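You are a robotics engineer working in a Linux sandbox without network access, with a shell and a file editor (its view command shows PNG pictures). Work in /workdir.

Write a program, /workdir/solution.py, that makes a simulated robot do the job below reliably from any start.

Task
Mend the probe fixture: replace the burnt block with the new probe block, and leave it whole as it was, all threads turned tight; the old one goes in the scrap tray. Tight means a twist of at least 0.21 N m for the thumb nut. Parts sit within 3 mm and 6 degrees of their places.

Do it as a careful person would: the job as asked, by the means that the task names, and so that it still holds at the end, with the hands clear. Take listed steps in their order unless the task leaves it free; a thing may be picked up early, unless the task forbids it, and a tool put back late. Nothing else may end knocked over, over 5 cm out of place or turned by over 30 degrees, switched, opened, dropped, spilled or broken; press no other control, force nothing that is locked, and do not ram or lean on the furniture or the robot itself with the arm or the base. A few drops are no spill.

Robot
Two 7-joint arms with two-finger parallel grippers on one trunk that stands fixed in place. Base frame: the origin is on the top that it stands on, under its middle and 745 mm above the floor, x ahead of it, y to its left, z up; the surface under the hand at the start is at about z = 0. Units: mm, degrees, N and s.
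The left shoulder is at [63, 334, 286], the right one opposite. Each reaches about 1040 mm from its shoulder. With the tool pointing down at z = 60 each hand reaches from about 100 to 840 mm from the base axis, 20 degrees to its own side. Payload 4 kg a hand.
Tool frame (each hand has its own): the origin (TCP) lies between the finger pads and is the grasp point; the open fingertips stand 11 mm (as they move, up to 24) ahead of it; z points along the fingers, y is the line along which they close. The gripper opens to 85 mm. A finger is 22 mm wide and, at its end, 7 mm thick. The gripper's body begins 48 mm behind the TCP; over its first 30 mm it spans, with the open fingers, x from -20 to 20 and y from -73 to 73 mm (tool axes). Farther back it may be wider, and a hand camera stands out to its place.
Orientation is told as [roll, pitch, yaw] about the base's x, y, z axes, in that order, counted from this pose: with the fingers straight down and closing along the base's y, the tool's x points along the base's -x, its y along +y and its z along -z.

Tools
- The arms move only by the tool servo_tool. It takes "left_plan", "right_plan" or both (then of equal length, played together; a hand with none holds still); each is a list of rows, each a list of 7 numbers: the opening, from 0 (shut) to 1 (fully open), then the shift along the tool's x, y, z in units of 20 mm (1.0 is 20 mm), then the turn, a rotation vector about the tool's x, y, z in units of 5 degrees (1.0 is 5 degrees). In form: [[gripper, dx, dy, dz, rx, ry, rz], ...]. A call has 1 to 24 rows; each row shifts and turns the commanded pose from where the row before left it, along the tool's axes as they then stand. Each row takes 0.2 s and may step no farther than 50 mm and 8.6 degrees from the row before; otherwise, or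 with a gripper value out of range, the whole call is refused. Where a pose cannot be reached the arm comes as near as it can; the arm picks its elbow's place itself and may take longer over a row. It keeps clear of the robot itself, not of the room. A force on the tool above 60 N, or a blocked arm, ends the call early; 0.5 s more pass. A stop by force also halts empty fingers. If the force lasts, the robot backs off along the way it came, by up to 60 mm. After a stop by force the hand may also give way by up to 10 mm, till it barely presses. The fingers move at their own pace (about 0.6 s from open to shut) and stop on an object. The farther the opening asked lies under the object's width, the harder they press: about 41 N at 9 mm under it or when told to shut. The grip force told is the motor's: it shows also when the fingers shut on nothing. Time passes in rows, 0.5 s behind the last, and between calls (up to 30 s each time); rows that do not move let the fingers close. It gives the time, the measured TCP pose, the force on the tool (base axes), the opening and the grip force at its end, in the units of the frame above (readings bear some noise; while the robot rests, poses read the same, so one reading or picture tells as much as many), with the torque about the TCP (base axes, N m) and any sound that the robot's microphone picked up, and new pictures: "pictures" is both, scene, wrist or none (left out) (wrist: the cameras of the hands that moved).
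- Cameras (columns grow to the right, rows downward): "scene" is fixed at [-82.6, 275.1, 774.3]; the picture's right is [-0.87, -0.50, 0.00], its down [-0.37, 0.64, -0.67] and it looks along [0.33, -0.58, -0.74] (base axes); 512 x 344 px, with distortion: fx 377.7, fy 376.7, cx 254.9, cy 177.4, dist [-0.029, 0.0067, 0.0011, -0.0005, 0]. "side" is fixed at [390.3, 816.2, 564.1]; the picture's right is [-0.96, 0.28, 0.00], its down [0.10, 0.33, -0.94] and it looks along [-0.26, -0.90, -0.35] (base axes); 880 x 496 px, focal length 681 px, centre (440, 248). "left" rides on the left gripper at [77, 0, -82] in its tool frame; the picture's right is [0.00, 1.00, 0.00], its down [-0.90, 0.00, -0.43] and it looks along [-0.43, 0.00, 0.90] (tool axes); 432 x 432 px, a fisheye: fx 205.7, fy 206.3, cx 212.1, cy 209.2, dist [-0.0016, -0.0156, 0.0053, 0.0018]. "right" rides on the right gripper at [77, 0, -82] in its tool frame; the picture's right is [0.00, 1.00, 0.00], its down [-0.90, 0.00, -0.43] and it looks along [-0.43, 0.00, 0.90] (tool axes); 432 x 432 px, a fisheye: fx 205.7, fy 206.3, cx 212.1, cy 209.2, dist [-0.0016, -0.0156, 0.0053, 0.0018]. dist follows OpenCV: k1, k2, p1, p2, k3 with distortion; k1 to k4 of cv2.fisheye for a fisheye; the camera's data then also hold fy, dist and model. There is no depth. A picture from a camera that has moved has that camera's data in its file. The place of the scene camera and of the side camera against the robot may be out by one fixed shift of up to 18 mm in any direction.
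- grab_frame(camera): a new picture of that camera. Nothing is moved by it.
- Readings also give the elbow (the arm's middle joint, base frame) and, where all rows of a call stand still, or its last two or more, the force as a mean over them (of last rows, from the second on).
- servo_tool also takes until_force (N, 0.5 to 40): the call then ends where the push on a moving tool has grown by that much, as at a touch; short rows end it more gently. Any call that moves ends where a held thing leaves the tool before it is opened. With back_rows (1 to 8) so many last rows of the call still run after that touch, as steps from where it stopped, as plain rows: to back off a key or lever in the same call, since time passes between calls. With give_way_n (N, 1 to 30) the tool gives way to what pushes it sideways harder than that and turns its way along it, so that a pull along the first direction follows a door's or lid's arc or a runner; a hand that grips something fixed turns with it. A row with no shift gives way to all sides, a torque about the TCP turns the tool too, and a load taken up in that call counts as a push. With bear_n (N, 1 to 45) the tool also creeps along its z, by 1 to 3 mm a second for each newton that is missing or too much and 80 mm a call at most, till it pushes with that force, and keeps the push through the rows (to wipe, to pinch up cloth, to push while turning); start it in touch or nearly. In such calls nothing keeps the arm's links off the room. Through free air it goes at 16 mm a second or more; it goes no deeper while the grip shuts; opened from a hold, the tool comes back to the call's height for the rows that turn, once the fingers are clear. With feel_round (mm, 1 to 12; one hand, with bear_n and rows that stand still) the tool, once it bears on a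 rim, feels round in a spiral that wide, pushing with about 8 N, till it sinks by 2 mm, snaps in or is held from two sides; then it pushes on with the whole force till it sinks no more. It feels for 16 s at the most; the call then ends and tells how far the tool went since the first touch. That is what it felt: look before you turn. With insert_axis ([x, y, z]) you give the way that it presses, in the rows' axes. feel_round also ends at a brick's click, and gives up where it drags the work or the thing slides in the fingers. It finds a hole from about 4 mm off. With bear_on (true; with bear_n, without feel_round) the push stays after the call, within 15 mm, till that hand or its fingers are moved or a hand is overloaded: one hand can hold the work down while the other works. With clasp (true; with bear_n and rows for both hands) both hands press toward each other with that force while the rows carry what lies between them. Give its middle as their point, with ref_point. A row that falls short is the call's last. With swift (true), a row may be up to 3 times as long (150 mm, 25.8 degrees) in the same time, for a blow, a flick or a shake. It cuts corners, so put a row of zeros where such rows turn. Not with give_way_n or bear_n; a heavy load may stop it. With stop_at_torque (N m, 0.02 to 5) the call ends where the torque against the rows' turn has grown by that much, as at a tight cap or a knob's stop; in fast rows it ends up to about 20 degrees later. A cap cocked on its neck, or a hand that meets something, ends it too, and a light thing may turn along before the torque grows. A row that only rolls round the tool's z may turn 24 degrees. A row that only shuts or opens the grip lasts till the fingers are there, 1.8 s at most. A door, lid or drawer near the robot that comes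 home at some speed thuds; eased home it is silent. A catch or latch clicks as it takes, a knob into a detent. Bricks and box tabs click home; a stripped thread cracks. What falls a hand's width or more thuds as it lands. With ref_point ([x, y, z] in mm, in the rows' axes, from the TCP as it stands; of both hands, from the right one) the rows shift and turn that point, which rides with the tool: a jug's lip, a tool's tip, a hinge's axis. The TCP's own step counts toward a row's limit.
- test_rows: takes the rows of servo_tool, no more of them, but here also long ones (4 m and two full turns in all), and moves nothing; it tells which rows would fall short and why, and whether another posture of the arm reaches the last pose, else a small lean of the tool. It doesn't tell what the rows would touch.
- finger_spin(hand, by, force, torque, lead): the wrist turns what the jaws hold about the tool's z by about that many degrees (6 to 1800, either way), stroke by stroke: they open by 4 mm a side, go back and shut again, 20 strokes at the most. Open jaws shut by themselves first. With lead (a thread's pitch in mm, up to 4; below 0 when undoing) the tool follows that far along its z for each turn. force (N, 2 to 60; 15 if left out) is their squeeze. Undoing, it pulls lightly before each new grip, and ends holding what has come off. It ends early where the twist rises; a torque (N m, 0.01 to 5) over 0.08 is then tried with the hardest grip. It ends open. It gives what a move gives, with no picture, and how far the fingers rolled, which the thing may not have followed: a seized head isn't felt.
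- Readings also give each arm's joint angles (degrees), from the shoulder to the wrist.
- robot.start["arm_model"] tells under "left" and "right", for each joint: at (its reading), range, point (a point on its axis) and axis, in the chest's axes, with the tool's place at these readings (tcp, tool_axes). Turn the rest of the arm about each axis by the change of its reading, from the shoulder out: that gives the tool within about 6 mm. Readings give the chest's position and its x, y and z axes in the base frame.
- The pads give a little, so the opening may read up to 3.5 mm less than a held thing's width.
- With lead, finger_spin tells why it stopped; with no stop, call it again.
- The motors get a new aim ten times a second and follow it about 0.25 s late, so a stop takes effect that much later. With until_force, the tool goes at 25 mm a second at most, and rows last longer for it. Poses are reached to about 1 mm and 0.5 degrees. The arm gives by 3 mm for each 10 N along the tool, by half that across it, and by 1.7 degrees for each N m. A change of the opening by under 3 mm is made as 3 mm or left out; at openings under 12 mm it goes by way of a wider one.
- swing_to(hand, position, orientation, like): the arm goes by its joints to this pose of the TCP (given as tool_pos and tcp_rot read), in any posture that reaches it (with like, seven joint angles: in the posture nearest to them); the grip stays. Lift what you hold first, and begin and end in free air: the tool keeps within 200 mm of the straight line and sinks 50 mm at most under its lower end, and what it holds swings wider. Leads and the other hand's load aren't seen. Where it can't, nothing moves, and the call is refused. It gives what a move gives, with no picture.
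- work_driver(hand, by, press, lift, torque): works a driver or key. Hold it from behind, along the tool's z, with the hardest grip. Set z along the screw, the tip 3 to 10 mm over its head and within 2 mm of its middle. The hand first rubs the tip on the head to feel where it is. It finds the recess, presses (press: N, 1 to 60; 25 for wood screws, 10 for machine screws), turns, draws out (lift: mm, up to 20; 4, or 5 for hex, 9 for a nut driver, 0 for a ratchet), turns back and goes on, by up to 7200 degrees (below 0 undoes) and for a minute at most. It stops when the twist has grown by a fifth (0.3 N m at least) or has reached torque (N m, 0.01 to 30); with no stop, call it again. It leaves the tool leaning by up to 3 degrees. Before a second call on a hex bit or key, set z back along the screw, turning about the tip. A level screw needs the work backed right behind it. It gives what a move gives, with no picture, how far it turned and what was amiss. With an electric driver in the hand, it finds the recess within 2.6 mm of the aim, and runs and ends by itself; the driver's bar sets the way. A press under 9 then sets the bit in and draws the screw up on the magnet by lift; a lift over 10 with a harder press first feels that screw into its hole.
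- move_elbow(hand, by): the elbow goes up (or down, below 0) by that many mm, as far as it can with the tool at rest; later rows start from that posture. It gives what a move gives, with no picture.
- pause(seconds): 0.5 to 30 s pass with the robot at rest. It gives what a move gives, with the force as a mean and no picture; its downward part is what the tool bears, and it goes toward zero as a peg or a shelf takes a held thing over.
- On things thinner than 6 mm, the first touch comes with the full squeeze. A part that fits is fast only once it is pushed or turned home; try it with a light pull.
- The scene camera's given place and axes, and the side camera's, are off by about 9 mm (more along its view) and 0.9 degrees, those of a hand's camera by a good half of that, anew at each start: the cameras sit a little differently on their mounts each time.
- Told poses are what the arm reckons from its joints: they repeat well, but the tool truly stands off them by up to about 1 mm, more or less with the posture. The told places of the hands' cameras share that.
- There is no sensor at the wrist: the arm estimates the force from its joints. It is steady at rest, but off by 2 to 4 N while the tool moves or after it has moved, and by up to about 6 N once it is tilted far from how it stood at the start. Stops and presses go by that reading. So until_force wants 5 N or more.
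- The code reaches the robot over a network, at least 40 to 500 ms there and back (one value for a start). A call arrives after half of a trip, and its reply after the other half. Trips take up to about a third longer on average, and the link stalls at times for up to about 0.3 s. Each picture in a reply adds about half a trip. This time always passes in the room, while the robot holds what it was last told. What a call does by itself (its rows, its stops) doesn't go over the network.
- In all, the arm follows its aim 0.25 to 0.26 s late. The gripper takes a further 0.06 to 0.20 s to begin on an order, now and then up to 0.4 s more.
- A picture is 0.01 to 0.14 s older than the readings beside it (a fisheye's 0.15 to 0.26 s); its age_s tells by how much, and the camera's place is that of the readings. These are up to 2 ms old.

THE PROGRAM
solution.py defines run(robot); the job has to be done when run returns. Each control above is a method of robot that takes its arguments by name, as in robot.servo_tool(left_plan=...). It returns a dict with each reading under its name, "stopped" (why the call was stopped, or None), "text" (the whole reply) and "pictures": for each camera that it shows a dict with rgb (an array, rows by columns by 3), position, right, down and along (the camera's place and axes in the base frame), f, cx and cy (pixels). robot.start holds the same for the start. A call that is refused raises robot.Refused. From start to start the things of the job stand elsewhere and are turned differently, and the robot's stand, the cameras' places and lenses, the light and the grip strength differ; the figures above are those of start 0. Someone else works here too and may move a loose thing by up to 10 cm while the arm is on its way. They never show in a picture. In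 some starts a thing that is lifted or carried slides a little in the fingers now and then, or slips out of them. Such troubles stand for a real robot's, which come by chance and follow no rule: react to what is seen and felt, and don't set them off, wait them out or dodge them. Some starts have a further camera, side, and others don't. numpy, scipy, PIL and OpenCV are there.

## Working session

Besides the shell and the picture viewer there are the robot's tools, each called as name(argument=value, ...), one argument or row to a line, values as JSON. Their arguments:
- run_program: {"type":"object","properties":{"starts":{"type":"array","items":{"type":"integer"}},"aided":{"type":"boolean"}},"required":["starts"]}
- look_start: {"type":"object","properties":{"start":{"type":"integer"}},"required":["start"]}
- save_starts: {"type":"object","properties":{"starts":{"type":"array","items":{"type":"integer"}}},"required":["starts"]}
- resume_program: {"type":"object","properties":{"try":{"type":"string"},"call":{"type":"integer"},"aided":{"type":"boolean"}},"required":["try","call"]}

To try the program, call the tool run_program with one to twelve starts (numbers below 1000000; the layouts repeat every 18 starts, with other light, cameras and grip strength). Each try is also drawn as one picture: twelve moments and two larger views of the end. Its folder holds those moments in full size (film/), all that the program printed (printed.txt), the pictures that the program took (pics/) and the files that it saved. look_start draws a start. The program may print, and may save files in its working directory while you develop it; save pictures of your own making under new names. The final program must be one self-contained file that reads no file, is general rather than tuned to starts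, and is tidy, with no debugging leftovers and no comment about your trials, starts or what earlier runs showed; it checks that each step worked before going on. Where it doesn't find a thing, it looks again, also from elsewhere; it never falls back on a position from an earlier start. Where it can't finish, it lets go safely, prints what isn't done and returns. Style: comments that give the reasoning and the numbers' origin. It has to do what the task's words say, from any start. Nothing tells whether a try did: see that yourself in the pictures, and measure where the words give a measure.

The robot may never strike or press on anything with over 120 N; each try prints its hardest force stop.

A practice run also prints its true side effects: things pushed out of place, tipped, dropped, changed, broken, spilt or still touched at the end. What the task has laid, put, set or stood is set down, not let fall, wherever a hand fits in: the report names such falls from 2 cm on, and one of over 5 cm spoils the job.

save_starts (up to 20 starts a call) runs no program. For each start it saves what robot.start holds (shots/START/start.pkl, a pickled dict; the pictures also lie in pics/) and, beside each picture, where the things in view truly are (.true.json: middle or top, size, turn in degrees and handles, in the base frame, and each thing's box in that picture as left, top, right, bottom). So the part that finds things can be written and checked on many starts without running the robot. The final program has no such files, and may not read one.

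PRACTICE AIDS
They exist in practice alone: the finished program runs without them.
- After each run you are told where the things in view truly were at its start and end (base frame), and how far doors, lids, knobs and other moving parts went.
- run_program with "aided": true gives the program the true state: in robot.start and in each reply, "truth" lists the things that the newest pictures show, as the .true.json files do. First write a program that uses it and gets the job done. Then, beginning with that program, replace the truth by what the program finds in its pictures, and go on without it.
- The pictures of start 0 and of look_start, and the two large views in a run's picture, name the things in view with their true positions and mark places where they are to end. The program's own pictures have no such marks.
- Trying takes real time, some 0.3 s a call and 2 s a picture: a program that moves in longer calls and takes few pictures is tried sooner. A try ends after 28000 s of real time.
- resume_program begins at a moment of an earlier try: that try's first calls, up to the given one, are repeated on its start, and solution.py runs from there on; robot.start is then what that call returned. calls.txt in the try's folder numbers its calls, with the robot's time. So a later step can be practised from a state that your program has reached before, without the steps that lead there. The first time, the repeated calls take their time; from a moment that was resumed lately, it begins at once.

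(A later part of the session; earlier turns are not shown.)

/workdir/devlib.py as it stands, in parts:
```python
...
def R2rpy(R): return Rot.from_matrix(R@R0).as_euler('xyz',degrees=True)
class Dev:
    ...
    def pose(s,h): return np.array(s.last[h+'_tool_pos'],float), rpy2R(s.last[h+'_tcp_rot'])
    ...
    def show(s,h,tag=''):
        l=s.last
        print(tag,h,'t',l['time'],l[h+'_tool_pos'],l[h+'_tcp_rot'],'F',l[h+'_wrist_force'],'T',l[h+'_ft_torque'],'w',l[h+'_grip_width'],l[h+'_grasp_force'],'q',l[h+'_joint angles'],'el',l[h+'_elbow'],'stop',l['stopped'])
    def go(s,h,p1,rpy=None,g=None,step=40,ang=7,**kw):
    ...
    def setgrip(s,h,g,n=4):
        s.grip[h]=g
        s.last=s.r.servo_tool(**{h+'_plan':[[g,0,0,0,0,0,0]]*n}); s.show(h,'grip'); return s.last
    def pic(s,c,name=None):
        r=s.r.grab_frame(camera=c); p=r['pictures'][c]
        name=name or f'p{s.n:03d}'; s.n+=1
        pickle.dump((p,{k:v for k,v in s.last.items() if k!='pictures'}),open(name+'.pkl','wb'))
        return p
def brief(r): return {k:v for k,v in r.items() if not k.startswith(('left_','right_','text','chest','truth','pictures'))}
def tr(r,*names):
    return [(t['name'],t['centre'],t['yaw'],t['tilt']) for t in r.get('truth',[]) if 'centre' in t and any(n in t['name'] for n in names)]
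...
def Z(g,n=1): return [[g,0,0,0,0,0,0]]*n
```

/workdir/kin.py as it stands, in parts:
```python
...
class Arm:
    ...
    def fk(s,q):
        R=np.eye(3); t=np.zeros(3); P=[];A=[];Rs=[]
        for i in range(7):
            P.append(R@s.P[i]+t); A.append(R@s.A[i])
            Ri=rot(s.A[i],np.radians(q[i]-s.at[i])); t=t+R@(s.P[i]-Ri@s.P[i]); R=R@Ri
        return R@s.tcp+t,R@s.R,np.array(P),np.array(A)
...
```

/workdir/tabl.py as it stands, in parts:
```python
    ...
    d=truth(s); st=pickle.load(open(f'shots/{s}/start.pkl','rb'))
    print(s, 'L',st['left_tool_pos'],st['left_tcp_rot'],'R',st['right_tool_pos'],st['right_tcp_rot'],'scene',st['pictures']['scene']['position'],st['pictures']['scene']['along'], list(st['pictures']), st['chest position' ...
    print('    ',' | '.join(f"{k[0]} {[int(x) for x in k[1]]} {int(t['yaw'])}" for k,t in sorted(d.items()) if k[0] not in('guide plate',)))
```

```bash
cd /workdir; grep -n "" runs/009_start0/calls.txt | sed -n '40,48p'; cat > solution.py <<'E'
import sys; sys.path.insert(0,'/workdir')
from devlib import *
def run(robot):
    d=Dev(robot); t0=time.time()
    h='left'; d.grip[h]=.25
    def rep(tag):
        r=d.last; print(tag,'yaw',r['left_tcp_rot'][2],'Tz',r['left_ft_torque'][2],'w',r['left_grip_width'],r['left_grasp_force'],'nut',tr(r,'nut')[0][2],(r['stopped'] or '')[:60], r.get('sound',''))
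    def home(yaw=235):
        d.setgrip(h,.47,1); d.go(h,[177,-203,76],[0,0,yaw])
    home(200)
    for tq in (.25,.35,.6):
        d.last=r=robot.finger_spin(hand=h,by=90,torque=tq,lead=1.25,force=20); rep('spin %.2f'%tq); print(brief(r))
    home()
    d.setgrip(h,0,1); rep('shut')
    for tq in (.25,.3,.4,.5,.6,.8,1.0):
        home(); d.setgrip(h,0,1); rep('shut')
        d.last=robot.servo_tool(left_plan=[[0,0,0,0,0,0,2/5]]*20,stop_at_torque=tq); rep('tq %.2f'%tq)
    for tq in (.15,.2,.25,.3,.4,.5,.6,.8):
        home(150); d.setgrip(h,0,1); rep('shut')
        d.last=robot.servo_tool(left_plan=[[0,0,0,0,0,0,-1/5]]*20,stop_at_torque=tq); rep('undo %.2f'%tq)
    print(time.time()-t0)
E
```

```text
40:40 70.2 s servo_tool
41:41 73.0 s servo_tool
42:42 74.0 s servo_tool
43:43 76.0 s servo_tool
44:44 78.8 s servo_tool
45:45 79.9 s servo_tool
46:46 81.9 s servo_tool
47:47 84.5 s servo_tool
48:48 85.5 s servo_tool
```

resume_program(
  try="009_start0",
  call=281,
  aided=true,
)

```text
start 0: the program ran to its end; ended at 647 s after 68 calls; force stops 0; side effects: pf nut is still touched; picture: runs/010_start0/film.png
truly, at the start (base frame, mm): probe block middle [124.0, -62.0, 15.0], turned -50.0 degrees; guide plate middle [177.0, -265.0, 45.0], turned -90.0 degrees; thumb nut middle [177.0, -203.0, 58.0], turned -90.0 degrees; thumb nut middle [177.0, -327.0, 58.0], turned -90.0 degrees; burnt block middle [177.0, -265.0, 39.0], turned -90.0 degrees; scrap tray top [133.0, -581.0, 4.0], turned -98.0 degrees; leaflet middle [453.0, -293.0, 133.0], turned -104.0 degrees; small probe carton middle [547.0, 155.0, 50.0], turned -86.0 degrees; small pin carton middle [537.0, -765.0, 50.0], turned -89.0 degrees; scrap tray middle [133.0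, -581.0, 20.0], turned -98.0 degrees
truly, at the end (base frame, mm): probe block middle [178.0, -265.0, 39.0], turned -90.0 degrees; guide plate middle [178.0, -265.0, 45.0], turned -90.0 degrees; thumb nut middle [177.0, -203.0, 58.0], turned 10.0 degrees; thumb nut middle [271.0, -179.0, 8.0], turned -104.0 degrees; burnt block middle [310.0, 59.0, 15.0], turned -90.0 degrees; scrap tray top [133.0, -581.0, 4.0], turned -98.0 degrees; scrap tray middle [133.0, -581.0, 20.0], turned -98.0 degrees; leaflet middle [453.0, -293.0, 133.0], turned -104.0 degrees
] F [0.9, -2.3, 0.6] T [0.15, 0.28, -0.02] w 40.4 0.0 q [81.1, 45.4, 6.2, 83.3, -5.6, 51.7, -43.2] el [112.0, 34.0, 581.1] stop None
grip left t 617.9 [176.7, -202.9, 75.9] [-0.1, 0.0, 149.9] F [0.6, -1.4, 1.6] T [-0.01, 0.28, -0.06] w 29.6 41.4 q [81.1, 45.4, 6.2, 83.3, -5.5, 51.7, -43.2] el [112.0, 34.0, 581.1] stop None
shut yaw 149.9 Tz -0.06 w 29.6 41.4 nut 6.0  
undo 0.40 yaw 150.6 Tz 0.04 w 29.6 40.3 nut 6.0 stopped in row 3 (left hand): the torque grew by the amount  
grip left t 620.0 [176.7, -203.0, 75.8] [-0.1, 0.1, 150.6] F [1.1, -2.3, 1.3] T [0.13, 0.33, -0.02] w 40.4 0.1 q [81.2, 45.4, 6.4, 83.3, -5.7, 51.6, -43.8] el [111.2, 34.2, 580.8] stop None
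go left t 620.7 [176.6, -202.9, 75.7] [-0.1, 0.0, 149.7] F [2.2, -2.4, 0.3] T [0.17, 0.43, -0.04] w 40.4 0.1 q [81.1, 45.4, 6.2, 83.3, -5.5, 51.6, -43.1] el [111.8, 34.0, 581.0] stop None
grip left t 621.8 [176.7, -202.9, 75.7] [-0.1, 0.0, 149.7] F [2.2, -2.3, 0.3] T [0.1, 0.37, -0.05] w 29.6 40.9 q [81.1, 45.4, 6.2, 83.3, -5.5, 51.6, -43.1] el [111.8, 34.0, 581.0] stop None
shut yaw 149.7 Tz -0.05 w 29.6 40.9 nut 6.0  
undo 0.50 yaw 169.7 Tz 0.11 w 29.2 41.1 nut 8.0  
grip left t 630.8 [176.7, -203.0, 75.6] [0.0, -0.3, 169.7] F [0.3, -1.7, -0.9] T [0.07, 0.17, -0.08] w 40.0 0.1 q [83.6, 45.6, 11.0, 83.3, -10.3, 52.2, -59.2] el [99.1, 31.2, 578.9] stop None
go left t 632.0 [177.4, -203.1, 76.5] [-0.2, 0.2, 150.3] F [0.2, 2.4, 1.0] T [-0.42, 0.06, -0.13] w 40.0 0.1 q [81.1, 45.3, 6.1, 83.2, -5.2, 51.8, -43.9] el [112.0, 35.0, 580.9] stop None
grip left t 633.1 [177.1, -203.1, 76.5] [-0.2, 0.2, 150.1] F [0.0, 2.1, 3.2] T [-0.25, 0.05, -0.07] w 29.6 41.0 q [81.1, 45.3, 6.1, 83.2, -5.1, 51.8, -43.8] el [112.0, 35.0, 580.9] stop None
shut yaw 150.1 Tz -0.07 w 29.6 41.0 nut 8.0  
undo 0.60 yaw 169.9 Tz -0.16 w 29.2 40.6 nut 9.0  
grip left t 639.5 [177.6, -203.0, 76.3] [0.0, 0.1, 170.0] F [-0.3, 0.5, -0.4] T [-0.02, 0.02, -0.14] w 40.4 0.0 q [83.8, 45.5, 11.0, 83.4, -9.8, 52.0, -59.9] el [98.0, 32.0, 580.1] stop None
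go left t 640.8 [176.2, -203.5, 76.4] [-0.1, 0.1, 149.8] F [0.1, 0.2, 1.1] T [-0.13, 0.18, -0.07] w 40.4 0.0 q [80.8, 45.4, 5.6, 83.2, -4.9, 51.7, -43.7] el [112.9, 34.9, 580.9] stop None
grip left t 641.9 [176.8, -202.9, 76.1] [-0.2, 0.1, 149.7] F [0.4, 1.3, 1.1] T [-0.34, 0.13, -0.22] w 29.6 40.9 q [80.8, 45.4, 5.6, 83.2, -4.8, 51.7, -43.6] el [112.9, 34.9, 580.9] stop None
shut yaw 149.7 Tz -0.22 w 29.6 40.9 nut 9.0  
undo 0.80 yaw 169.7 Tz -0.11 w 29.6 40.4 nut 10.0  
103.28134036064148
```

```bash
cd /workdir; grep -v "^go\|^grip" runs/010_start0/printed.txt
```

```text
spin 0.25 yaw -174.2 Tz 0.02 w 45.2 0.1 nut 20.0 the twist at the wrist rose to the torque asked for 
{'stopped': 'the twist at the wrist rose to the torque asked for', 'time': 526.4, 'fingers rolled': 14.0, 'strokes': 2}
spin 0.35 yaw 176.5 Tz -0.07 w 44.0 0.1 nut 11.0 the twist at the wrist rose to the torque asked for 
{'stopped': 'the twist at the wrist rose to the torque asked for', 'time': 538.1, 'fingers rolled': 1.0, 'strokes': 2}
spin 0.60 yaw 86.6 Tz -0.05 w 44.0 0.0 nut 9.0  
{'stopped': None, 'time': 548.0, 'fingers rolled': 90.0, 'strokes': 2}
shut yaw -125.1 Tz -0.12 w 28.8 40.4 nut 9.0  
shut yaw -124.7 Tz 0.08 w 29.2 41.3 nut 9.0  
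tq 0.25 yaw -127.1 Tz -0.13 w 29.2 40.8 nut 9.0 stopped in row 3 (left hand): the torque grew by the amount  
shut yaw -125.2 Tz 0.02 w 28.8 40.9 nut 9.0  
tq 0.30 yaw -126.2 Tz -0.2 w 28.8 40.9 nut 9.0 stopped in row 3 (left hand): the torque grew by the amount  
shut yaw -125.0 Tz 0.06 w 28.8 41.5 nut 9.0  
tq 0.40 yaw -127.2 Tz -0.11 w 29.2 40.9 nut 9.0 stopped in row 3 (left hand): the torque grew by the amount  
shut yaw -124.9 Tz 0.03 w 28.8 41.0 nut 9.0  
tq 0.50 yaw -127.8 Tz -0.12 w 29.2 40.4 nut 9.0 stopped in row 3 (left hand): the torque grew by the amount  
shut yaw -125.4 Tz 0.09 w 28.8 41.5 nut 9.0  
tq 0.60 yaw -129.9 Tz 0.05 w 29.2 40.7 nut 9.0 stopped in row 4 (left hand): the torque grew by the amount  
shut yaw -125.1 Tz 0.09 w 29.2 40.4 nut 9.0  
tq 0.80 yaw -164.6 Tz 0.44 w 29.6 40.7 nut 7.0  
shut yaw -125.0 Tz 0.1 w 29.2 40.2 nut 7.0  
tq 1.00 yaw -164.3 Tz 0.45 w 29.6 40.7 nut 6.0  
shut yaw 149.9 Tz -0.3 w 29.6 41.4 nut 6.0  
undo 0.15 yaw 150.3 Tz -0.06 w 29.6 40.8 nut 6.0 stopped in row 2 (left hand): the torque grew by the amount  
shut yaw 149.9 Tz -0.12 w 29.6 41.2 nut 6.0  
undo 0.20 yaw 150.3 Tz 0.05 w 29.6 40.8 nut 6.0 stopped in row 3 (left hand): the torque grew by the amount  
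shut yaw 149.7 Tz -0.08 w 29.6 40.3 nut 6.0  
undo 0.25 yaw 150.2 Tz 0.05 w 29.6 40.5 nut 6.0 stopped in row 3 (left hand): the torque grew by the amount  
shut yaw 149.6 Tz -0.04 w 29.6 40.7 nut 6.0  
undo 0.30 yaw 149.9 Tz 0.09 w 29.6 41.0 nut 6.0 stopped in row 3 (left hand): the torque grew by the amount  
shut yaw 149.9 Tz -0.06 w 29.6 41.4 nut 6.0  
undo 0.40 yaw 150.6 Tz 0.04 w 29.6 40.3 nut 6.0 stopped in row 3 (left hand): the torque grew by the amount  
shut yaw 149.7 Tz -0.05 w 29.6 40.9 nut 6.0  
undo 0.50 yaw 169.7 Tz 0.11 w 29.2 41.1 nut 8.0  
shut yaw 150.1 Tz -0.07 w 29.6 41.0 nut 8.0  
undo 0.60 yaw 169.9 Tz -0.16 w 29.2 40.6 nut 9.0  
shut yaw 149.7 Tz -0.22 w 29.6 40.9 nut 9.0  
undo 0.80 yaw 169.7 Tz -0.11 w 29.6 40.4 nut 10.0  
103.28134036064148
```

```bash
cd /workdir; cat > solution.py <<'E'
import sys; sys.path.insert(0,'/workdir')
from devlib import *
def run(robot):
    d=Dev(robot); t0=time.time()
    h='left'; d.grip[h]=.3
    def rep(tag):
        r=d.last; print(tag,'t',r['time'],r['left_tool_pos'],r['left_tcp_rot'],'F',r['left_wrist_force'],tr(r,'probe b')[0][1:],str({k:v for k,v in brief(r).items() if 'joints allow' not in k and k!='time'})[:260])
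    for mode in('push','feel','give'):
      for dx,dy,yaw in((0,-.6,0),(1,1,0),(0,0,.8),(-2.5,1,0),(2,-2,-1)):
        if mode!='feel' and abs(dx)>1.5: continue
        print('== offset',mode,dx,dy,yaw)
        d.go(h,[177+dx,-264.3+dy,93],[0,0,90+yaw]); d.go(h,[177+dx,-264.3+dy,92],[0,0,90+yaw])
        p,R=d.pose(h)
        d.go(h,[p[0],p[1],42],step=3,until_force=6); rep('touch')
        for k in range(2):
          if d.pose(h)[0][2]>50:
            if mode=='push':
                p,R=d.pose(h); d.go(h,[p[0],p[1],42],step=3,until_force=18)
            elif mode=='feel':
                d.last=robot.servo_tool(left_plan=Z(.3,2),bear_n=8,feel_round=4)
            else:
                d.last=robot.servo_tool(left_plan=Z(.3,15),bear_n=10,give_way_n=2)
            rep(mode)
        p,R=d.pose(h); d.go(h,[p[0],p[1],93],step=10)
    print(time.time()-t0)
E
```

```text
(no output)
```

resume_program(
  try="008_start0",
  call=158,
  aided=true,
)

```text
start 0: the program ran to its end; ended at 402 s after 56 calls; force stops 0; side effects: pf block is still touched; picture: runs/011_start0/film.png
truly, at the start (base frame, mm): probe block middle [124.0, -62.0, 15.0], turned -50.0 degrees; guide plate middle [177.0, -265.0, 45.0], turned -90.0 degrees; thumb nut middle [177.0, -203.0, 58.0], turned -90.0 degrees; thumb nut middle [177.0, -327.0, 58.0], turned -90.0 degrees; burnt block middle [177.0, -265.0, 39.0], turned -90.0 degrees; scrap tray top [133.0, -581.0, 4.0], turned -98.0 degrees; leaflet middle [453.0, -293.0, 133.0], turned -104.0 degrees; small probe carton middle [547.0, 155.0, 50.0], turned -86.0 degrees; small pin carton middle [537.0, -765.0, 50.0], turned -89.0 degrees; scrap tray middle [133.0, -581.0, 20.0], turned -98.0 degrees
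truly, at the end (base frame, mm): probe block middle [177.0, -263.0, 81.0], turned -89.0 degrees; guide plate middle [231.0, 60.0, 5.0], turned -90.0 degrees; thumb nut middle [271.0, -100.0, 8.0], turned 41.0 degrees; thumb nut middle [271.0, -179.0, 8.0], turned -104.0 degrees; burnt block middle [310.0, 59.0, 15.0], turned -90.0 degrees; scrap tray top [133.0, -581.0, 4.0], turned -98.0 degrees; leaflet middle [453.0, -293.0, 133.0], turned -104.0 degrees; scrap tray middle [133.0, -581.0, 20.0], turned -98.0 degrees
l changed by as much as was asked; the commanded pose now lies on the row's line, as far along as the tool got
touch t 381.2 [177.8, -263.7, 85.3] [0.0, -0.3, 90.0] F [-1.5, -1.0, -0.6] ([178.0, -264.0, 78.0], -90.0, 0) {'stopped': "stopped in row 5 (left hand): the force on the tool changed by as much as was asked; the commanded pose now lies on the row's line, as far along as the tool got", 'stopped in row 5 (left hand)': "the force on the tool changed by as much as was ask
give t 384.8 [177.3, -263.7, 72.9] [-0.4, 0.2, 90.0] F [-3.1, 1.2, 7.3] ([178.0, -264.0, 65.0], -90.0, 0) {'stopped': None}
give t 388.4 [177.0, -263.4, 72.8] [-1.1, 1.0, 90.0] F [-2.2, 0.2, 7.6] ([178.0, -264.0, 65.0], -90.0, 1) {'stopped': None}
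go left t 389.6 [178.0, -262.7, 88.4] [-0.8, 1.6, 90.0] F [0.1, -1.1, -2.4] T [0.12, -0.15, 0.02] w 40.0 41.0 q [61.3, 56.3, -38.6, 68.9, 35.9, 64.6, -11.4] el [233.0, 28.0, 521.9] stop None
== offset give 0 0 0.8
go left t 390.3 [176.5, -264.3, 93.6] [-0.2, -0.1, 90.9] F [0.7, -1.1, -2.7] T [0.14, 0.02, -0.12] w 40.0 40.0 q [62.0, 57.2, -38.7, 65.6, 34.7, 68.2, -10.8] el [231.1, 22.9, 517.1] stop None
go left t 391.1 [177.0, -264.8, 91.6] [-0.2, -0.1, 90.9] F [0.4, -2.4, -1.9] T [0.36, 0.02, -0.12] w 40.0 40.8 q [62.0, 57.4, -38.6, 65.5, 34.8, 68.1, -10.8] el [230.8, 22.0, 516.1] stop None
go left t 393.5 [176.8, -265.0, 73.6] [-0.2, 0.0, 90.7] F [0.9, -0.8, 1.2] T [-0.02, 0.13, -0.06] w 40.0 40.9 q [62.1, 58.6, -37.9, 66.6, 35.3, 65.8, -11.1] el [233.0, 18.1, 509.0] stop stopped in row 9 (left hand): the force on the tool changed by as much as was asked; the commanded pose now lies on the row's line, as far along as the tool got
touch t 393.5 [176.8, -265.0, 73.6] [-0.2, 0.0, 90.7] F [0.9, -0.8, 1.2] ([177.0, -266.0, 66.0], -89.0, 1) {'stopped': "stopped in row 9 (left hand): the force on the tool changed by as much as was asked; the commanded pose now lies on the row's line, as far along as the tool got", 'stopped in row 9 (left hand)': "the force on the tool changed by as much as was ask
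give t 397.1 [176.7, -263.4, 68.5] [-0.6, 4.5, 90.7] F [-0.3, 1.9, 8.2] ([177.0, -265.0, 61.0], -89.0, 4) {'stopped': None}
give t 400.7 [176.6, -263.4, 68.3] [-0.7, 4.6, 90.7] F [0.3, 0.2, 7.8] ([177.0, -264.0, 61.0], -89.0, 4) {'stopped': None}
go left t 401.8 [176.3, -262.2, 87.6] [-0.6, 3.5, 90.6] F [-0.8, -1.1, -1.4] T [0.07, -0.18, -0.02] w 40.0 40.7 q [60.6, 55.0, -38.1, 71.9, 35.6, 60.9, -12.6] el [234.0, 34.8, 529.9] stop None
75.01727151870728
```

```bash
cd /workdir; grep -v "^go\|^grip" runs/011_start0/printed.txt | sed 's/stopped in row [0-9]* (left hand): the force on the tool changed.*/UF/'
```

```text
== offset push 0 -0.6 0
touch t 296.8 [177.6, -265.4, 87.0] [-0.3, -0.2, 89.7] F [-1.8, -0.1, -1.2] ([178.0, -266.0, 78.0], -90.0, 0) {'stopped': "UF
push t 299.9 [177.4, -264.4, 64.5] [-0.3, 0.0, 89.8] F [-0.7, 0.0, 1.3] ([178.0, -266.0, 55.0], -90.0, 5) {'stopped': "UF
push t 302.0 [177.5, -265.0, 47.7] [-0.1, 0.6, 89.9] F [-3.7, 6.4, 10.3] ([178.0, -266.0, 39.0], -90.0, 0) {'stopped': None}
== offset push 1 1 0
touch t 307.6 [177.5, -263.9, 74.2] [0.0, 0.0, 90.2] F [-0.4, -2.1, 0.5] ([178.0, -264.0, 66.0], -90.0, 0) {'stopped': "UF
push t 310.4 [177.4, -264.7, 47.6] [-0.1, -0.6, 90.2] F [-1.5, -2.3, 6.7] ([178.0, -265.0, 39.0], -90.0, 0) {'stopped': None}
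== offset push 0 0 0.8
touch t 316.1 [176.7, -264.9, 72.0] [0.0, 0.3, 90.7] F [-1.4, -1.4, -1.8] ([177.0, -265.0, 64.0], -89.0, 1) {'stopped': "UF
push t 317.7 [176.9, -264.6, 70.5] [0.1, 0.1, 90.8] F [0.8, -0.9, -1.4] ([177.0, -264.0, 62.0], -89.0, 4) {'stopped': "UF
push t 320.3 [176.7, -265.4, 48.0] [-0.2, -0.8, 90.9] F [1.4, 0.4, 7.7] ([177.0, -265.0, 40.0], -89.0, 1) {'stopped': None}
== offset feel 0 -0.6 0
touch t 327.5 [177.0, -264.4, 48.5] [0.2, -0.5, 89.9] F [-0.5, -1.8, 2.7] ([177.0, -264.0, 41.0], -90.0, 1) {'stopped': "UF
== offset feel 1 1 0
touch t 332.8 [177.5, -264.2, 74.6] [0.0, -0.2, 90.0] F [-0.5, -3.5, 0.6] ([178.0, -264.0, 67.0], -90.0, 1) {'stopped': "UF
feel t 338.0 [177.1, -265.7, 46.6] [-0.3, -1.0, 89.9] F [0.2, -0.5, 0.9] ([177.0, -266.0, 39.0], -90.0, 0) {'stopped': 'stopped in row 2 (left hand): it sank and bears again, or is held from two sides; the commanded pose is now the measured one', 'the left tool went since the first touch': [-0.4, -1.5, -27.4], 'stopped in row 2 (left hand)': 'it sank and bears agai
== offset feel 0 0 0.8
touch t 345.5 [176.7, -264.6, 47.9] [0.1, -0.3, 90.7] F [0.2, -1.2, 0.2] ([177.0, -265.0, 40.0], -89.0, 1) {'stopped': "UF
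== offset feel -2.5 1 0
touch t 350.1 [174.2, -263.3, 86.8] [0.2, -0.2, 90.2] F [0.3, -0.2, 0.0] ([175.0, -263.0, 79.0], -90.0, 1) {'stopped': "UF
feel t 356.9 [176.0, -265.6, 46.8] [-0.2, -1.1, 90.1] F [-0.5, -1.1, 0.9] ([176.0, -266.0, 39.0], -90.0, 0) {'stopped': 'stopped in row 2 (left hand): it sank and bears again, or is held from two sides; the commanded pose is now the measured one', 'the left tool went since the first touch': [1.7, -2.1, -39.5], 'stopped in row 2 (left hand)': 'it sank and bears again
== offset feel 2 -2 -1
touch t 361.4 [178.4, -265.8, 87.2] [0.2, 0.1, 89.1] F [-1.7, -1.0, 0.7] ([179.0, -266.0, 80.0], -91.0, 1) {'stopped': "UF
feel t 369.2 [176.9, -265.3, 46.7] [-0.1, -0.5, 89.8] F [-1.6, -2.0, -0.3] ([177.0, -266.0, 39.0], -90.0, 0) {'stopped': 'stopped in row 2 (left hand): it sank and bears again, or is held from two sides; the commanded pose is now the measured one', 'the left tool went since the first touch': [-1.3, 0.7, -40.0], 'stopped in row 2 (left hand)': 'it sank and bears again
== offset give 0 -0.6 0
touch t 376.5 [176.7, -264.9, 46.3] [-0.2, -0.4, 90.3] F [0.2, -1.6, -1.8] ([177.0, -265.0, 39.0], -90.0, 0) {'stopped': "UF
== offset give 1 1 0
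touch t 381.2 [177.8, -263.7, 85.3] [0.0, -0.3, 90.0] F [-1.5, -1.0, -0.6] ([178.0, -264.0, 78.0], -90.0, 0) {'stopped': "UF
give t 384.8 [177.3, -263.7, 72.9] [-0.4, 0.2, 90.0] F [-3.1, 1.2, 7.3] ([178.0, -264.0, 65.0], -90.0, 0) {'stopped': None}
give t 388.4 [177.0, -263.4, 72.8] [-1.1, 1.0, 90.0] F [-2.2, 0.2, 7.6] ([178.0, -264.0, 65.0], -90.0, 1) {'stopped': None}
== offset give 0 0 0.8
touch t 393.5 [176.8, -265.0, 73.6] [-0.2, 0.0, 90.7] F [0.9, -0.8, 1.2] ([177.0, -266.0, 66.0], -89.0, 1) {'stopped': "UF
give t 397.1 [176.7, -263.4, 68.5] [-0.6, 4.5, 90.7] F [-0.3, 1.9, 8.2] ([177.0, -265.0, 61.0], -89.0, 4) {'stopped': None}
give t 400.7 [176.6, -263.4, 68.3] [-0.7, 4.6, 90.7] F [0.3, 0.2, 7.8] ([177.0, -264.0, 61.0], -89.0, 4) {'stopped': None}
75.01727151870728
```

```bash
cd /workdir
cat > p1_geom.py <<'E'
import cv2
import numpy as np
from scipy import ndimage
from scipy.spatial.transform import Rotation

DOWN = np.diag([-1.0, 1.0, -1.0])  # the tool's axes at roll = pitch = yaw = 0
UP = np.array([0.0, 0.0, 1.0])


def turn(vector):
    """Rotation matrix of a rotation vector given in degrees."""
    return Rotation.from_rotvec(vector, degrees=True).as_matrix()


def turn_of(matrix):
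    return Rotation.from_matrix(matrix).as_rotvec(degrees=True)


def wrap(angle, period=360.0):
    return (angle + period / 2) % period - period / 2


class Pose:
    """A frame: p is its origin, the columns of R are its axes."""

    def __init__(self, p, R=np.eye(3)):
        self.p, self.R = np.array(p, float), np.array(R, float)

    @staticmethod
    def flat(x, y, z, yaw):
        return Pose([x, y, z], turn([0, 0, yaw]))

    def __matmul__(self, other):
        return Pose(self.p + self.R @ other.p, self.R @ other.R)

    def __call__(self, points):
        return np.asarray(points, float) @ self.R.T + self.p

    def __repr__(self):
        return "(%.1f, %.1f, %.1f; yaw %.1f, tilt %.1f)" % (*self.p, self.yaw, self.tilt)

    def inverse(self):
        return Pose(-self.R.T @ self.p, self.R.T)

    def moved(self, shift):
        return Pose(self.p + shift, self.R)

    def at_height(self, z):
        return Pose([self.p[0], self.p[1], z], self.R)

    def spun(self, angle):
        """Turned about the vertical through its origin."""
        return Pose(self.p, turn([0, 0, angle]) @ self.R)

    @property
    def yaw(self):
        return float(np.degrees(np.arctan2(self.R[1, 0], self.R[0, 0])))

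    @property
    def tilt(self):
        return float(np.degrees(np.arccos(min(1.0, abs(self.R[2, 2])))))


def hand_down(x, y, z, yaw):
    """Tool pose with the fingers straight down; yaw is the direction in which the camera stands out."""
    return Pose([x, y, z], turn([0, 0, yaw + 180]) @ DOWN)
E
cat > solution.py <<'E'
import sys; sys.path.insert(0,'/workdir')
from devlib import *
from kin import *
from scipy.optimize import least_squares
def run(robot):
    d=Dev(robot); t0=time.time()
    T={t['name']:t for t in robot.start['truth'] if 'centre' in t}
    fx,fy,_=T['guide plate']['centre']; b=T['probe block']['centre']
    h,o=('left','right') if fy<0 else ('right','left'); s=1 if h=='left' else -1
    for a in(h,o): d.go(a,d.pose(a)[0]*[1,1,0]+[0,0,400])
    d.go(o,[330,-s*500 if abs(fy)>150 else -s*330,400]); d.pic(o)
    a=Arm(robot.start,o); q4=[0,-18,70,100]; q7=-120 if d.last[o+'_joint angles'][6]<0 else 120
    r=least_squares(lambda w:a.fk(np.r_[q4,w,q7])[1][:2,2],[0,60]); q=np.r_[q4,r.x,q7]
    t,R,P,A=a.fk(q)
    d.last=robot.swing_to(hand=o,position=list(t),orientation=list(R2rpy(R)),like=list(q)); d.show(o,'park')
    d.go(h,[330,fy+s*60,380],[0,0,s*20]); d.pic(h)
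    d.go(h,[200,fy+s*160,300],[0,0,s*100]); d.pic(h)
    d.go(h,[190,fy+s*100,300],[0,0,180]); d.pic(h)
    d.go(h,[fx-20,fy+s*20,150],[0,0,180]); d.pic(h)
    d.go(h,[fx,fy-s*40,140],[0,0,s*240]); d.pic(h)
    d.go(h,[fx,fy,150],[0,0,180])
    d.go(h,[fx,fy+s*50,110],[0,0,s*90]); d.pic(h)
    d.go(h,[fx+70,fy+s*90,170],[0,0,s*10]); d.pic(h)
    d.go(h,[max(b[0],170),np.clip(b[1],-300,60 if h=='left' else 300),170],[0,0,s*100]); d.pic(h)
    print(time.time()-t0)
E
```

```text
(no output)
```

run_program(
  starts=[0,1,2,3,4,5,6,7,8,9,11,14],
  aided=true,
)

```text
start 0: the program ran to its end; ended at 32 s after 22 calls; force stops 0; side effects: none; picture: runs/012_start0/film.png
truly, at the start (base frame, mm): probe block middle [124.0, -62.0, 15.0], turned -50.0 degrees; guide plate middle [177.0, -265.0, 45.0], turned -90.0 degrees; thumb nut middle [177.0, -203.0, 58.0], turned -90.0 degrees; thumb nut middle [177.0, -327.0, 58.0], turned -90.0 degrees; burnt block middle [177.0, -265.0, 39.0], turned -90.0 degrees; scrap tray top [133.0, -581.0, 4.0], turned -98.0 degrees; leaflet middle [453.0, -293.0, 133.0], turned -104.0 degrees; small probe carton middle [547.0, 155.0, 50.0], turned -86.0 degrees; small pin carton middle [537.0, -765.0, 50.0], turned -89.0 degrees; scrap tray middle [133.0, -581.0, 20.0], turned -98.0 degrees
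truly, at the end (base frame, mm): probe block middle [124.0, -62.0, 15.0], turned -50.0 degrees; guide plate middle [177.0, -265.0, 45.0], turned -90.0 degrees; thumb nut middle [177.0, -203.0, 58.0], turned -90.0 degrees; thumb nut middle [177.0, -327.0, 58.0], turned -90.0 degrees; burnt block middle [177.0, -265.0, 39.0], turned -90.0 degrees; scrap tray top [133.0, -581.0, 4.0], turned -98.0 degrees; scrap tray middle [133.0, -581.0, 20.0], turned -98.0 degrees; leaflet middle [453.0, -293.0, 133.0], turned -104.0 degrees; long red sleeve middle [129.0, 329.0, 20.0], turned -90.0 degrees
go left t 0.8 [458.8, -24.0, 399.6] [0.0, 0.0, 0.0] F [0.9, -1.6, -2.5] T [0.06, 0.01, -0.06] w 85.2 0.1 q [36.6, 33.2, -11.9, 44.5, 6.6, 102.8, 134.9] el [247.0, 198.0, 639.2] stop None
go right t 2.0 [424.3, -468.8, 399.7] [0.0, -0.1, 0.0] F [0.8, -0.2, 0.7] T [0.17, 0.25, -0.04] w 85.2 0.0 q [15.0, 12.0, 46.9, 79.1, -8.8, 92.5, -149.1] el [150.9, -313.1, 695.9] stop None
go right t 3.1 [330.1, -500.2, 400.1] [0.1, -0.3, 0.1] F [0.5, -1.0, 0.0] T [0.17, -0.08, -0.13] w 85.2 0.0 q [15.0, -0.9, 47.5, 90.0, 0.4, 90.4, -147.5] el [59.9, -338.1, 707.2] stop None
park right t 6.2 [60.5, -628.6, 360.8] [-0.1, -0.1, -7.7] F [0.6, -0.6, 0.2] T [0.13, 0.2, -0.11] w 85.2 0.2 q [-0.1, -17.9, 70.0, 100.0, 16.7, 86.3, -119.7] el [-63.1, -338.9, 687.8] stop None
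go left t 8.7 [331.4, -205.5, 381.0] [0.1, 0.0, 19.8] F [1.1, -0.8, -1.9] T [0.02, 0.11, 0.1] w 85.2 0.1 q [61.6, 47.9, -8.5, 19.6, 6.9, 112.8, 95.6] el [212.9, 59.1, 569.0] stop None
go left t 11.9 [199.4, -104.6, 299.3] [0.0, 0.1, 100.2] F [1.8, -1.2, -0.1] T [-0.05, 0.25, -0.16] w 85.2 0.1 q [74.9, 20.7, 4.2, 82.3, -1.5, 76.9, 9.2] el [104.0, 187.8, 678.8] stop None
go left t 15.0 [190.1, -166.0, 300.0] [-0.1, 0.2, 180.0] F [-2.0, 0.0, 0.5] T [-0.12, -0.16, -0.03] w 85.2 0.1 q [87.0, 29.1, 20.5, 70.2, -9.7, 82.4, -67.6] el [77.0, 123.9, 652.1] stop None
go left t 16.8 [156.1, -244.7, 150.3] [0.1, -0.1, 179.9] F [1.0, -1.0, 0.5] T [0.01, 0.15, -0.18] w 85.2 0.0 q [89.8, 44.9, 18.7, 69.9, -14.3, 67.3, -70.6] el [66.9, 31.2, 582.0] stop None
go left t 20.0 [176.4, -305.3, 140.5] [-0.1, 0.0, -120.1] F [1.3, 0.1, 1.4] T [-0.08, 0.22, -0.01] w 85.2 0.1 q [90.8, 56.1, 30.7, 51.3, -25.7, 78.0, -126.7] el [60.9, -20.9, 517.8] stop None
go left t 22.5 [177.6, -265.1, 149.7] [-0.1, -0.1, -179.8] F [-0.1, -2.5, -0.2] T [0.32, 0.05, -0.01] w 85.2 0.0 q [87.3, 48.4, 19.0, 62.9, -15.0, 71.0, -69.7] el [80.0, 14.0, 563.2] stop None
go left t 25.6 [177.2, -215.2, 108.9] [-0.4, 0.1, 89.8] F [-0.8, -2.1, 1.8] T [0.24, -0.1, 0.18] w 85.2 0.0 q [76.1, 44.1, -3.2, 78.7, 3.1, 57.1, 10.0] el [134.8, 47.2, 587.9] stop None
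go left t 28.8 [247.0, -174.6, 170.5] [0.1, 0.2, 10.1] F [-0.7, 1.3, -0.3] T [-0.29, 0.05, -0.04] w 85.2 0.0 q [55.7, 40.3, -24.8, 77.9, 17.2, 65.6, 87.4] el [216.8, 109.9, 608.8] stop None
go left t 32.1 [169.5, -61.9, 169.9] [0.2, 0.3, 100.2] F [-0.2, -0.4, -0.7] T [-0.15, -0.11, -0.06] w 85.2 0.1 q [69.9, 22.5, -5.5, 106.1, 2.4, 51.2, 3.3] el [120.0, 180.9, 674.9] stop None
20.272576570510864

start 1: the program ran to its end; ended at 32 s after 22 calls; force stops 0; side effects: none; picture: runs/012_start1/film.png
truly, at the start (base frame, mm): probe block middle [152.0, 46.0, 15.0], turned 51.0 degrees; guide plate middle [177.0, -265.0, 45.0], turned -90.0 degrees; thumb nut middle [177.0, -203.0, 58.0], turned -90.0 degrees; thumb nut middle [177.0, -327.0, 58.0], turned -90.0 degrees; burnt block middle [177.0, -265.0, 39.0], turned -90.0 degrees; scrap tray top [129.0, -573.0, 4.0], turned -62.0 degrees; leaflet middle [371.0, -310.0, 133.0], turned -81.0 degrees; small probe carton middle [547.0, 155.0, 50.0], turned -86.0 degrees; small pin carton middle [537.0, -765.0, 50.0], turned -89.0 degrees
truly, at the end (base frame, mm): probe block middle [152.0, 46.0, 15.0], turned 51.0 degrees; guide plate middle [177.0, -265.0, 45.0], turned -90.0 degrees; thumb nut middle [177.0, -203.0, 58.0], turned -90.0 degrees; thumb nut middle [177.0, -327.0, 58.0], turned -90.0 degrees; burnt block middle [177.0, -265.0, 39.0], turned -90.0 degrees; scrap tray top [129.0, -573.0, 4.0], turned -62.0 degrees; long red sleeve middle [165.0, 329.0, 20.0], turned -90.0 degrees; long red sleeve middle [129.0, 329.0, 20.0], turned -90.0 degrees; long red sleeve middle [165.0, 361.0, 20.0], turned -90.0 degrees; long red sleeve middle [129.0, 361.0, 20.0], turned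 -90.0 degrees; scrap tray middle [129.0, -573.0, 20.0], turned -62.0 degrees; small probe carton middle [547.0, 155.0, 50.0], turned -86.0 degrees; leaflet middle [371.0, -310.0, 133.0], turned -81.0 degrees
go left t 1.2 [451.8, -87.1, 399.9] [-0.1, -0.1, 0.0] F [-1.3, 0.0, -0.9] T [-0.05, -0.48, -0.02] w 85.2 0.0 q [44.1, 41.3, -9.6, 29.2, 6.7, 109.6, 130.9] el [263.0, 141.1, 602.0] stop None
go right t 2.3 [429.2, -457.1, 400.2] [-0.1, -0.2, 0.1] F [1.2, -0.7, -0.2] T [0.12, 0.12, 0.02] w 85.2 0.1 q [22.5, 13.2, 55.2, 79.3, -10.8, 92.8, -148.6] el [155.9, -298.9, 694.0] stop None
go right t 3.5 [329.0, -500.2, 399.4] [0.0, -0.3, 0.1] F [-0.2, 0.7, 1.1] T [-0.02, -0.07, -0.13] w 85.2 0.0 q [23.9, -1.8, 55.7, 90.6, 1.2, 90.1, -148.1] el [56.1, -341.1, 706.9] stop None
park right t 6.1 [59.1, -628.4, 361.4] [0.1, 0.0, -7.9] F [0.5, -0.1, 1.2] T [0.02, -0.09, -0.08] w 85.2 0.2 q [-0.2, -17.7, 70.2, 99.9, 16.6, 86.5, -119.5] el [-61.9, -339.0, 687.8] stop None
go left t 7.7 [329.1, -205.0, 379.9] [0.3, -0.2, 20.0] F [0.7, 0.6, -1.8] T [-0.01, 0.17, 0.12] w 85.2 0.0 q [62.1, 47.5, -6.6, 20.4, 5.4, 112.4, 95.5] el [210.1, 58.8, 571.0] stop None
go left t 10.9 [200.4, -105.1, 299.8] [0.0, 0.4, 100.0] F [-0.8, -0.3, -1.0] T [-0.03, -0.37, 0.07] w 85.2 0.2 q [76.4, 20.6, 6.5, 82.4, -2.4, 76.8, 10.2] el [100.1, 187.0, 678.8] stop None
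go left t 14.2 [190.4, -165.2, 299.5] [0.1, -0.1, -179.6] F [-0.6, 1.3, -2.7] T [-0.2, 0.0, 0.05] w 85.2 0.1 q [87.9, 29.1, 22.5, 70.5, -11.0, 82.3, -66.9] el [72.9, 123.0, 652.2] stop None
go left t 16.1 [156.3, -244.9, 149.9] [-0.3, -0.2, 179.7] F [-1.0, -0.3, -1.5] T [-0.04, -0.19, 0.14] w 85.2 0.0 q [90.5, 45.5, 20.4, 69.3, -15.6, 68.2, -69.5] el [62.9, 28.9, 579.0] stop None
go left t 18.8 [177.9, -304.8, 140.3] [0.1, 0.1, -120.1] F [-0.8, 0.6, -1.9] T [-0.1, 0.05, 0.07] w 85.2 0.1 q [91.4, 56.3, 32.3, 51.5, -26.9, 78.2, -126.0] el [57.9, -21.9, 517.0] stop None
go left t 21.4 [175.7, -265.1, 150.6] [0.2, -0.1, -180.0] F [-1.2, -0.7, -1.7] T [-0.04, -0.44, 0.1] w 85.2 0.1 q [88.2, 48.3, 20.4, 63.3, -16.2, 70.9, -68.8] el [75.8, 15.1, 563.9] stop None
go left t 24.7 [177.6, -215.1, 109.2] [-0.3, 0.0, 90.2] F [0.1, -0.7, 1.1] T [0.13, -0.05, 0.2] w 85.2 0.1 q [76.8, 44.1, -1.8, 78.5, 1.8, 57.3, 10.7] el [132.3, 46.1, 588.1] stop None
go left t 27.9 [247.5, -174.6, 170.1] [-0.4, 0.2, 10.0] F [-1.2, 0.7, -2.4] T [-0.2, -0.49, -0.13] w 85.2 0.0 q [56.3, 39.7, -23.3, 78.6, 16.0, 64.6, 88.4] el [213.0, 110.8, 611.0] stop None
go left t 31.4 [170.2, 46.5, 171.4] [0.1, -0.2, 100.1] F [-0.3, -0.9, -3.0] T [-0.06, -0.17, 0.07] w 85.2 0.2 q [62.8, 11.1, -6.5, 122.9, 1.6, 46.4, 9.6] el [101.1, 260.9, 698.9] stop None
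17.84997296333313

start 2: the program ran to its end; ended at 29 s after 22 calls; force stops 0; side effects: none; picture: runs/012_start2/film.png
truly, at the start (base frame, mm): probe block middle [154.0, 152.0, 15.0], turned -4.0 degrees; guide plate middle [177.0, -165.0, 45.0], turned -90.0 degrees; thumb nut middle [177.0, -103.0, 58.0], turned -90.0 degrees; thumb nut middle [177.0, -227.0, 58.0], turned -90.0 degrees; burnt block middle [177.0, -165.0, 39.0], turned -90.0 degrees; scrap tray top [226.0, -447.0, 4.0], turned -59.0 degrees; leaflet middle [470.0, -124.0, 133.0], turned -94.0 degrees; small pin carton middle [537.0, -665.0, 50.0], turned -89.0 degrees; scrap tray middle [226.0, -447.0, 20.0], turned -59.0 degrees; small probe carton middle [547.0, 255.0, 50.0], turned -86.0 degrees
truly, at the end (base frame, mm): probe block middle [154.0, 152.0, 15.0], turned -4.0 degrees; guide plate middle [177.0, -165.0, 45.0], turned -90.0 degrees; thumb nut middle [177.0, -103.0, 58.0], turned -90.0 degrees; thumb nut middle [177.0, -227.0, 58.0], turned -90.0 degrees; burnt block middle [177.0, -165.0, 39.0], turned -90.0 degrees; scrap tray top [226.0, -447.0, 4.0], turned -59.0 degrees; leaflet middle [470.0, -124.0, 133.0], turned -94.0 degrees; long red sleeve middle [165.0, 429.0, 20.0], turned -90.0 degrees; scrap tray middle [226.0, -447.0, 20.0], turned -59.0 degrees; small probe carton middle [547.0, 255.0, 50.0], turned -86.0 degrees
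go left t 0.8 [458.7, -38.5, 400.0] [0.0, 0.0, 0.0] F [-0.6, 1.5, 0.5] T [-0.17, -0.02, 0.07] w 85.1 0.1 q [44.9, 34.3, 5.9, 41.6, -3.4, 104.1, 139.1] el [232.0, 165.9, 632.9] stop None
go right t 2.1 [432.6, -461.8, 399.8] [-0.1, -0.1, 0.1] F [1.4, 1.8, -0.7] T [-0.19, 0.1, -0.03] w 85.1 0.1 q [10.9, 12.1, 40.0, 78.1, -7.7, 92.4, -151.8] el [151.9, -319.0, 696.0] stop None
go right t 3.5 [329.6, -500.4, 400.3] [0.0, -0.1, 0.0] F [0.3, 0.4, 0.3] T [0.01, 0.15, -0.15] w 85.1 0.1 q [8.9, -0.7, 41.5, 89.9, 0.3, 90.5, -147.4] el [59.9, -337.1, 707.0] stop None
park right t 5.7 [58.6, -628.4, 360.8] [0.1, -0.4, -7.8] F [0.4, 0.8, 0.9] T [-0.06, 0.01, -0.02] w 85.1 0.0 q [-0.5, -17.9, 70.2, 100.0, 16.5, 86.3, -119.1] el [-63.9, -338.7, 688.0] stop None
go left t 7.0 [329.4, -104.4, 379.8] [0.3, -0.3, 20.2] F [0.6, 2.9, 0.2] T [-0.33, 0.01, 0.02] w 85.1 0.0 q [61.7, 28.2, 6.7, 55.8, -2.8, 96.3, 103.7] el [160.1, 157.1, 655.9] stop None
go left t 10.1 [200.6, -5.6, 300.0] [0.1, 0.4, 99.8] F [-0.5, 0.1, -0.3] T [0.17, -0.03, 0.02] w 85.1 0.0 q [80.4, 8.2, 15.8, 99.2, -2.5, 72.6, 16.1] el [76.0, 270.1, 702.1] stop None
go left t 13.1 [190.2, -64.9, 299.6] [-0.1, 0.0, -179.8] F [-0.2, 2.0, 0.2] T [-0.3, -0.12, -0.01] w 85.1 0.1 q [93.1, 16.3, 28.8, 90.3, -8.0, 75.6, -63.5] el [60.1, 208.9, 689.0] stop None
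go left t 14.9 [155.5, -145.5, 150.0] [-0.1, -0.1, -180.0] F [-0.1, 0.4, 0.9] T [-0.01, -0.03, 0.03] w 85.1 0.1 q [94.0, 33.9, 24.2, 92.8, -15.9, 56.8, -64.6] el [50.0, 92.8, 634.0] stop None
go left t 17.3 [176.3, -205.4, 140.4] [0.1, -0.1, -120.2] F [0.1, 2.4, 0.9] T [-0.09, 0.16, -0.02] w 85.1 0.1 q [98.5, 44.4, 38.4, 80.1, -28.6, 65.2, -116.0] el [23.3, 35.0, 583.9] stop None
go left t 19.7 [178.0, -164.4, 150.0] [0.1, -0.1, 179.9] F [-0.6, 1.4, -1.8] T [-0.2, -0.14, 0.05] w 85.1 0.0 q [91.2, 36.5, 24.3, 88.0, -16.7, 59.1, -62.4] el [60.8, 78.0, 623.1] stop None
go left t 22.9 [176.7, -114.7, 109.7] [0.2, 0.0, 89.9] F [-1.6, 0.2, 0.8] T [0.03, -0.37, 0.03] w 85.1 0.0 q [74.9, 33.6, -0.1, 100.1, -0.1, 46.3, 15.2] el [125.9, 107.0, 636.0] stop None
go left t 25.9 [246.7, -75.4, 169.7] [-0.1, -0.1, 10.2] F [0.8, 0.9, 0.5] T [-0.15, 0.05, 0.05] w 85.1 0.1 q [48.9, 29.1, -23.8, 98.0, 13.8, 55.6, 92.0] el [197.0, 180.9, 655.1] stop None
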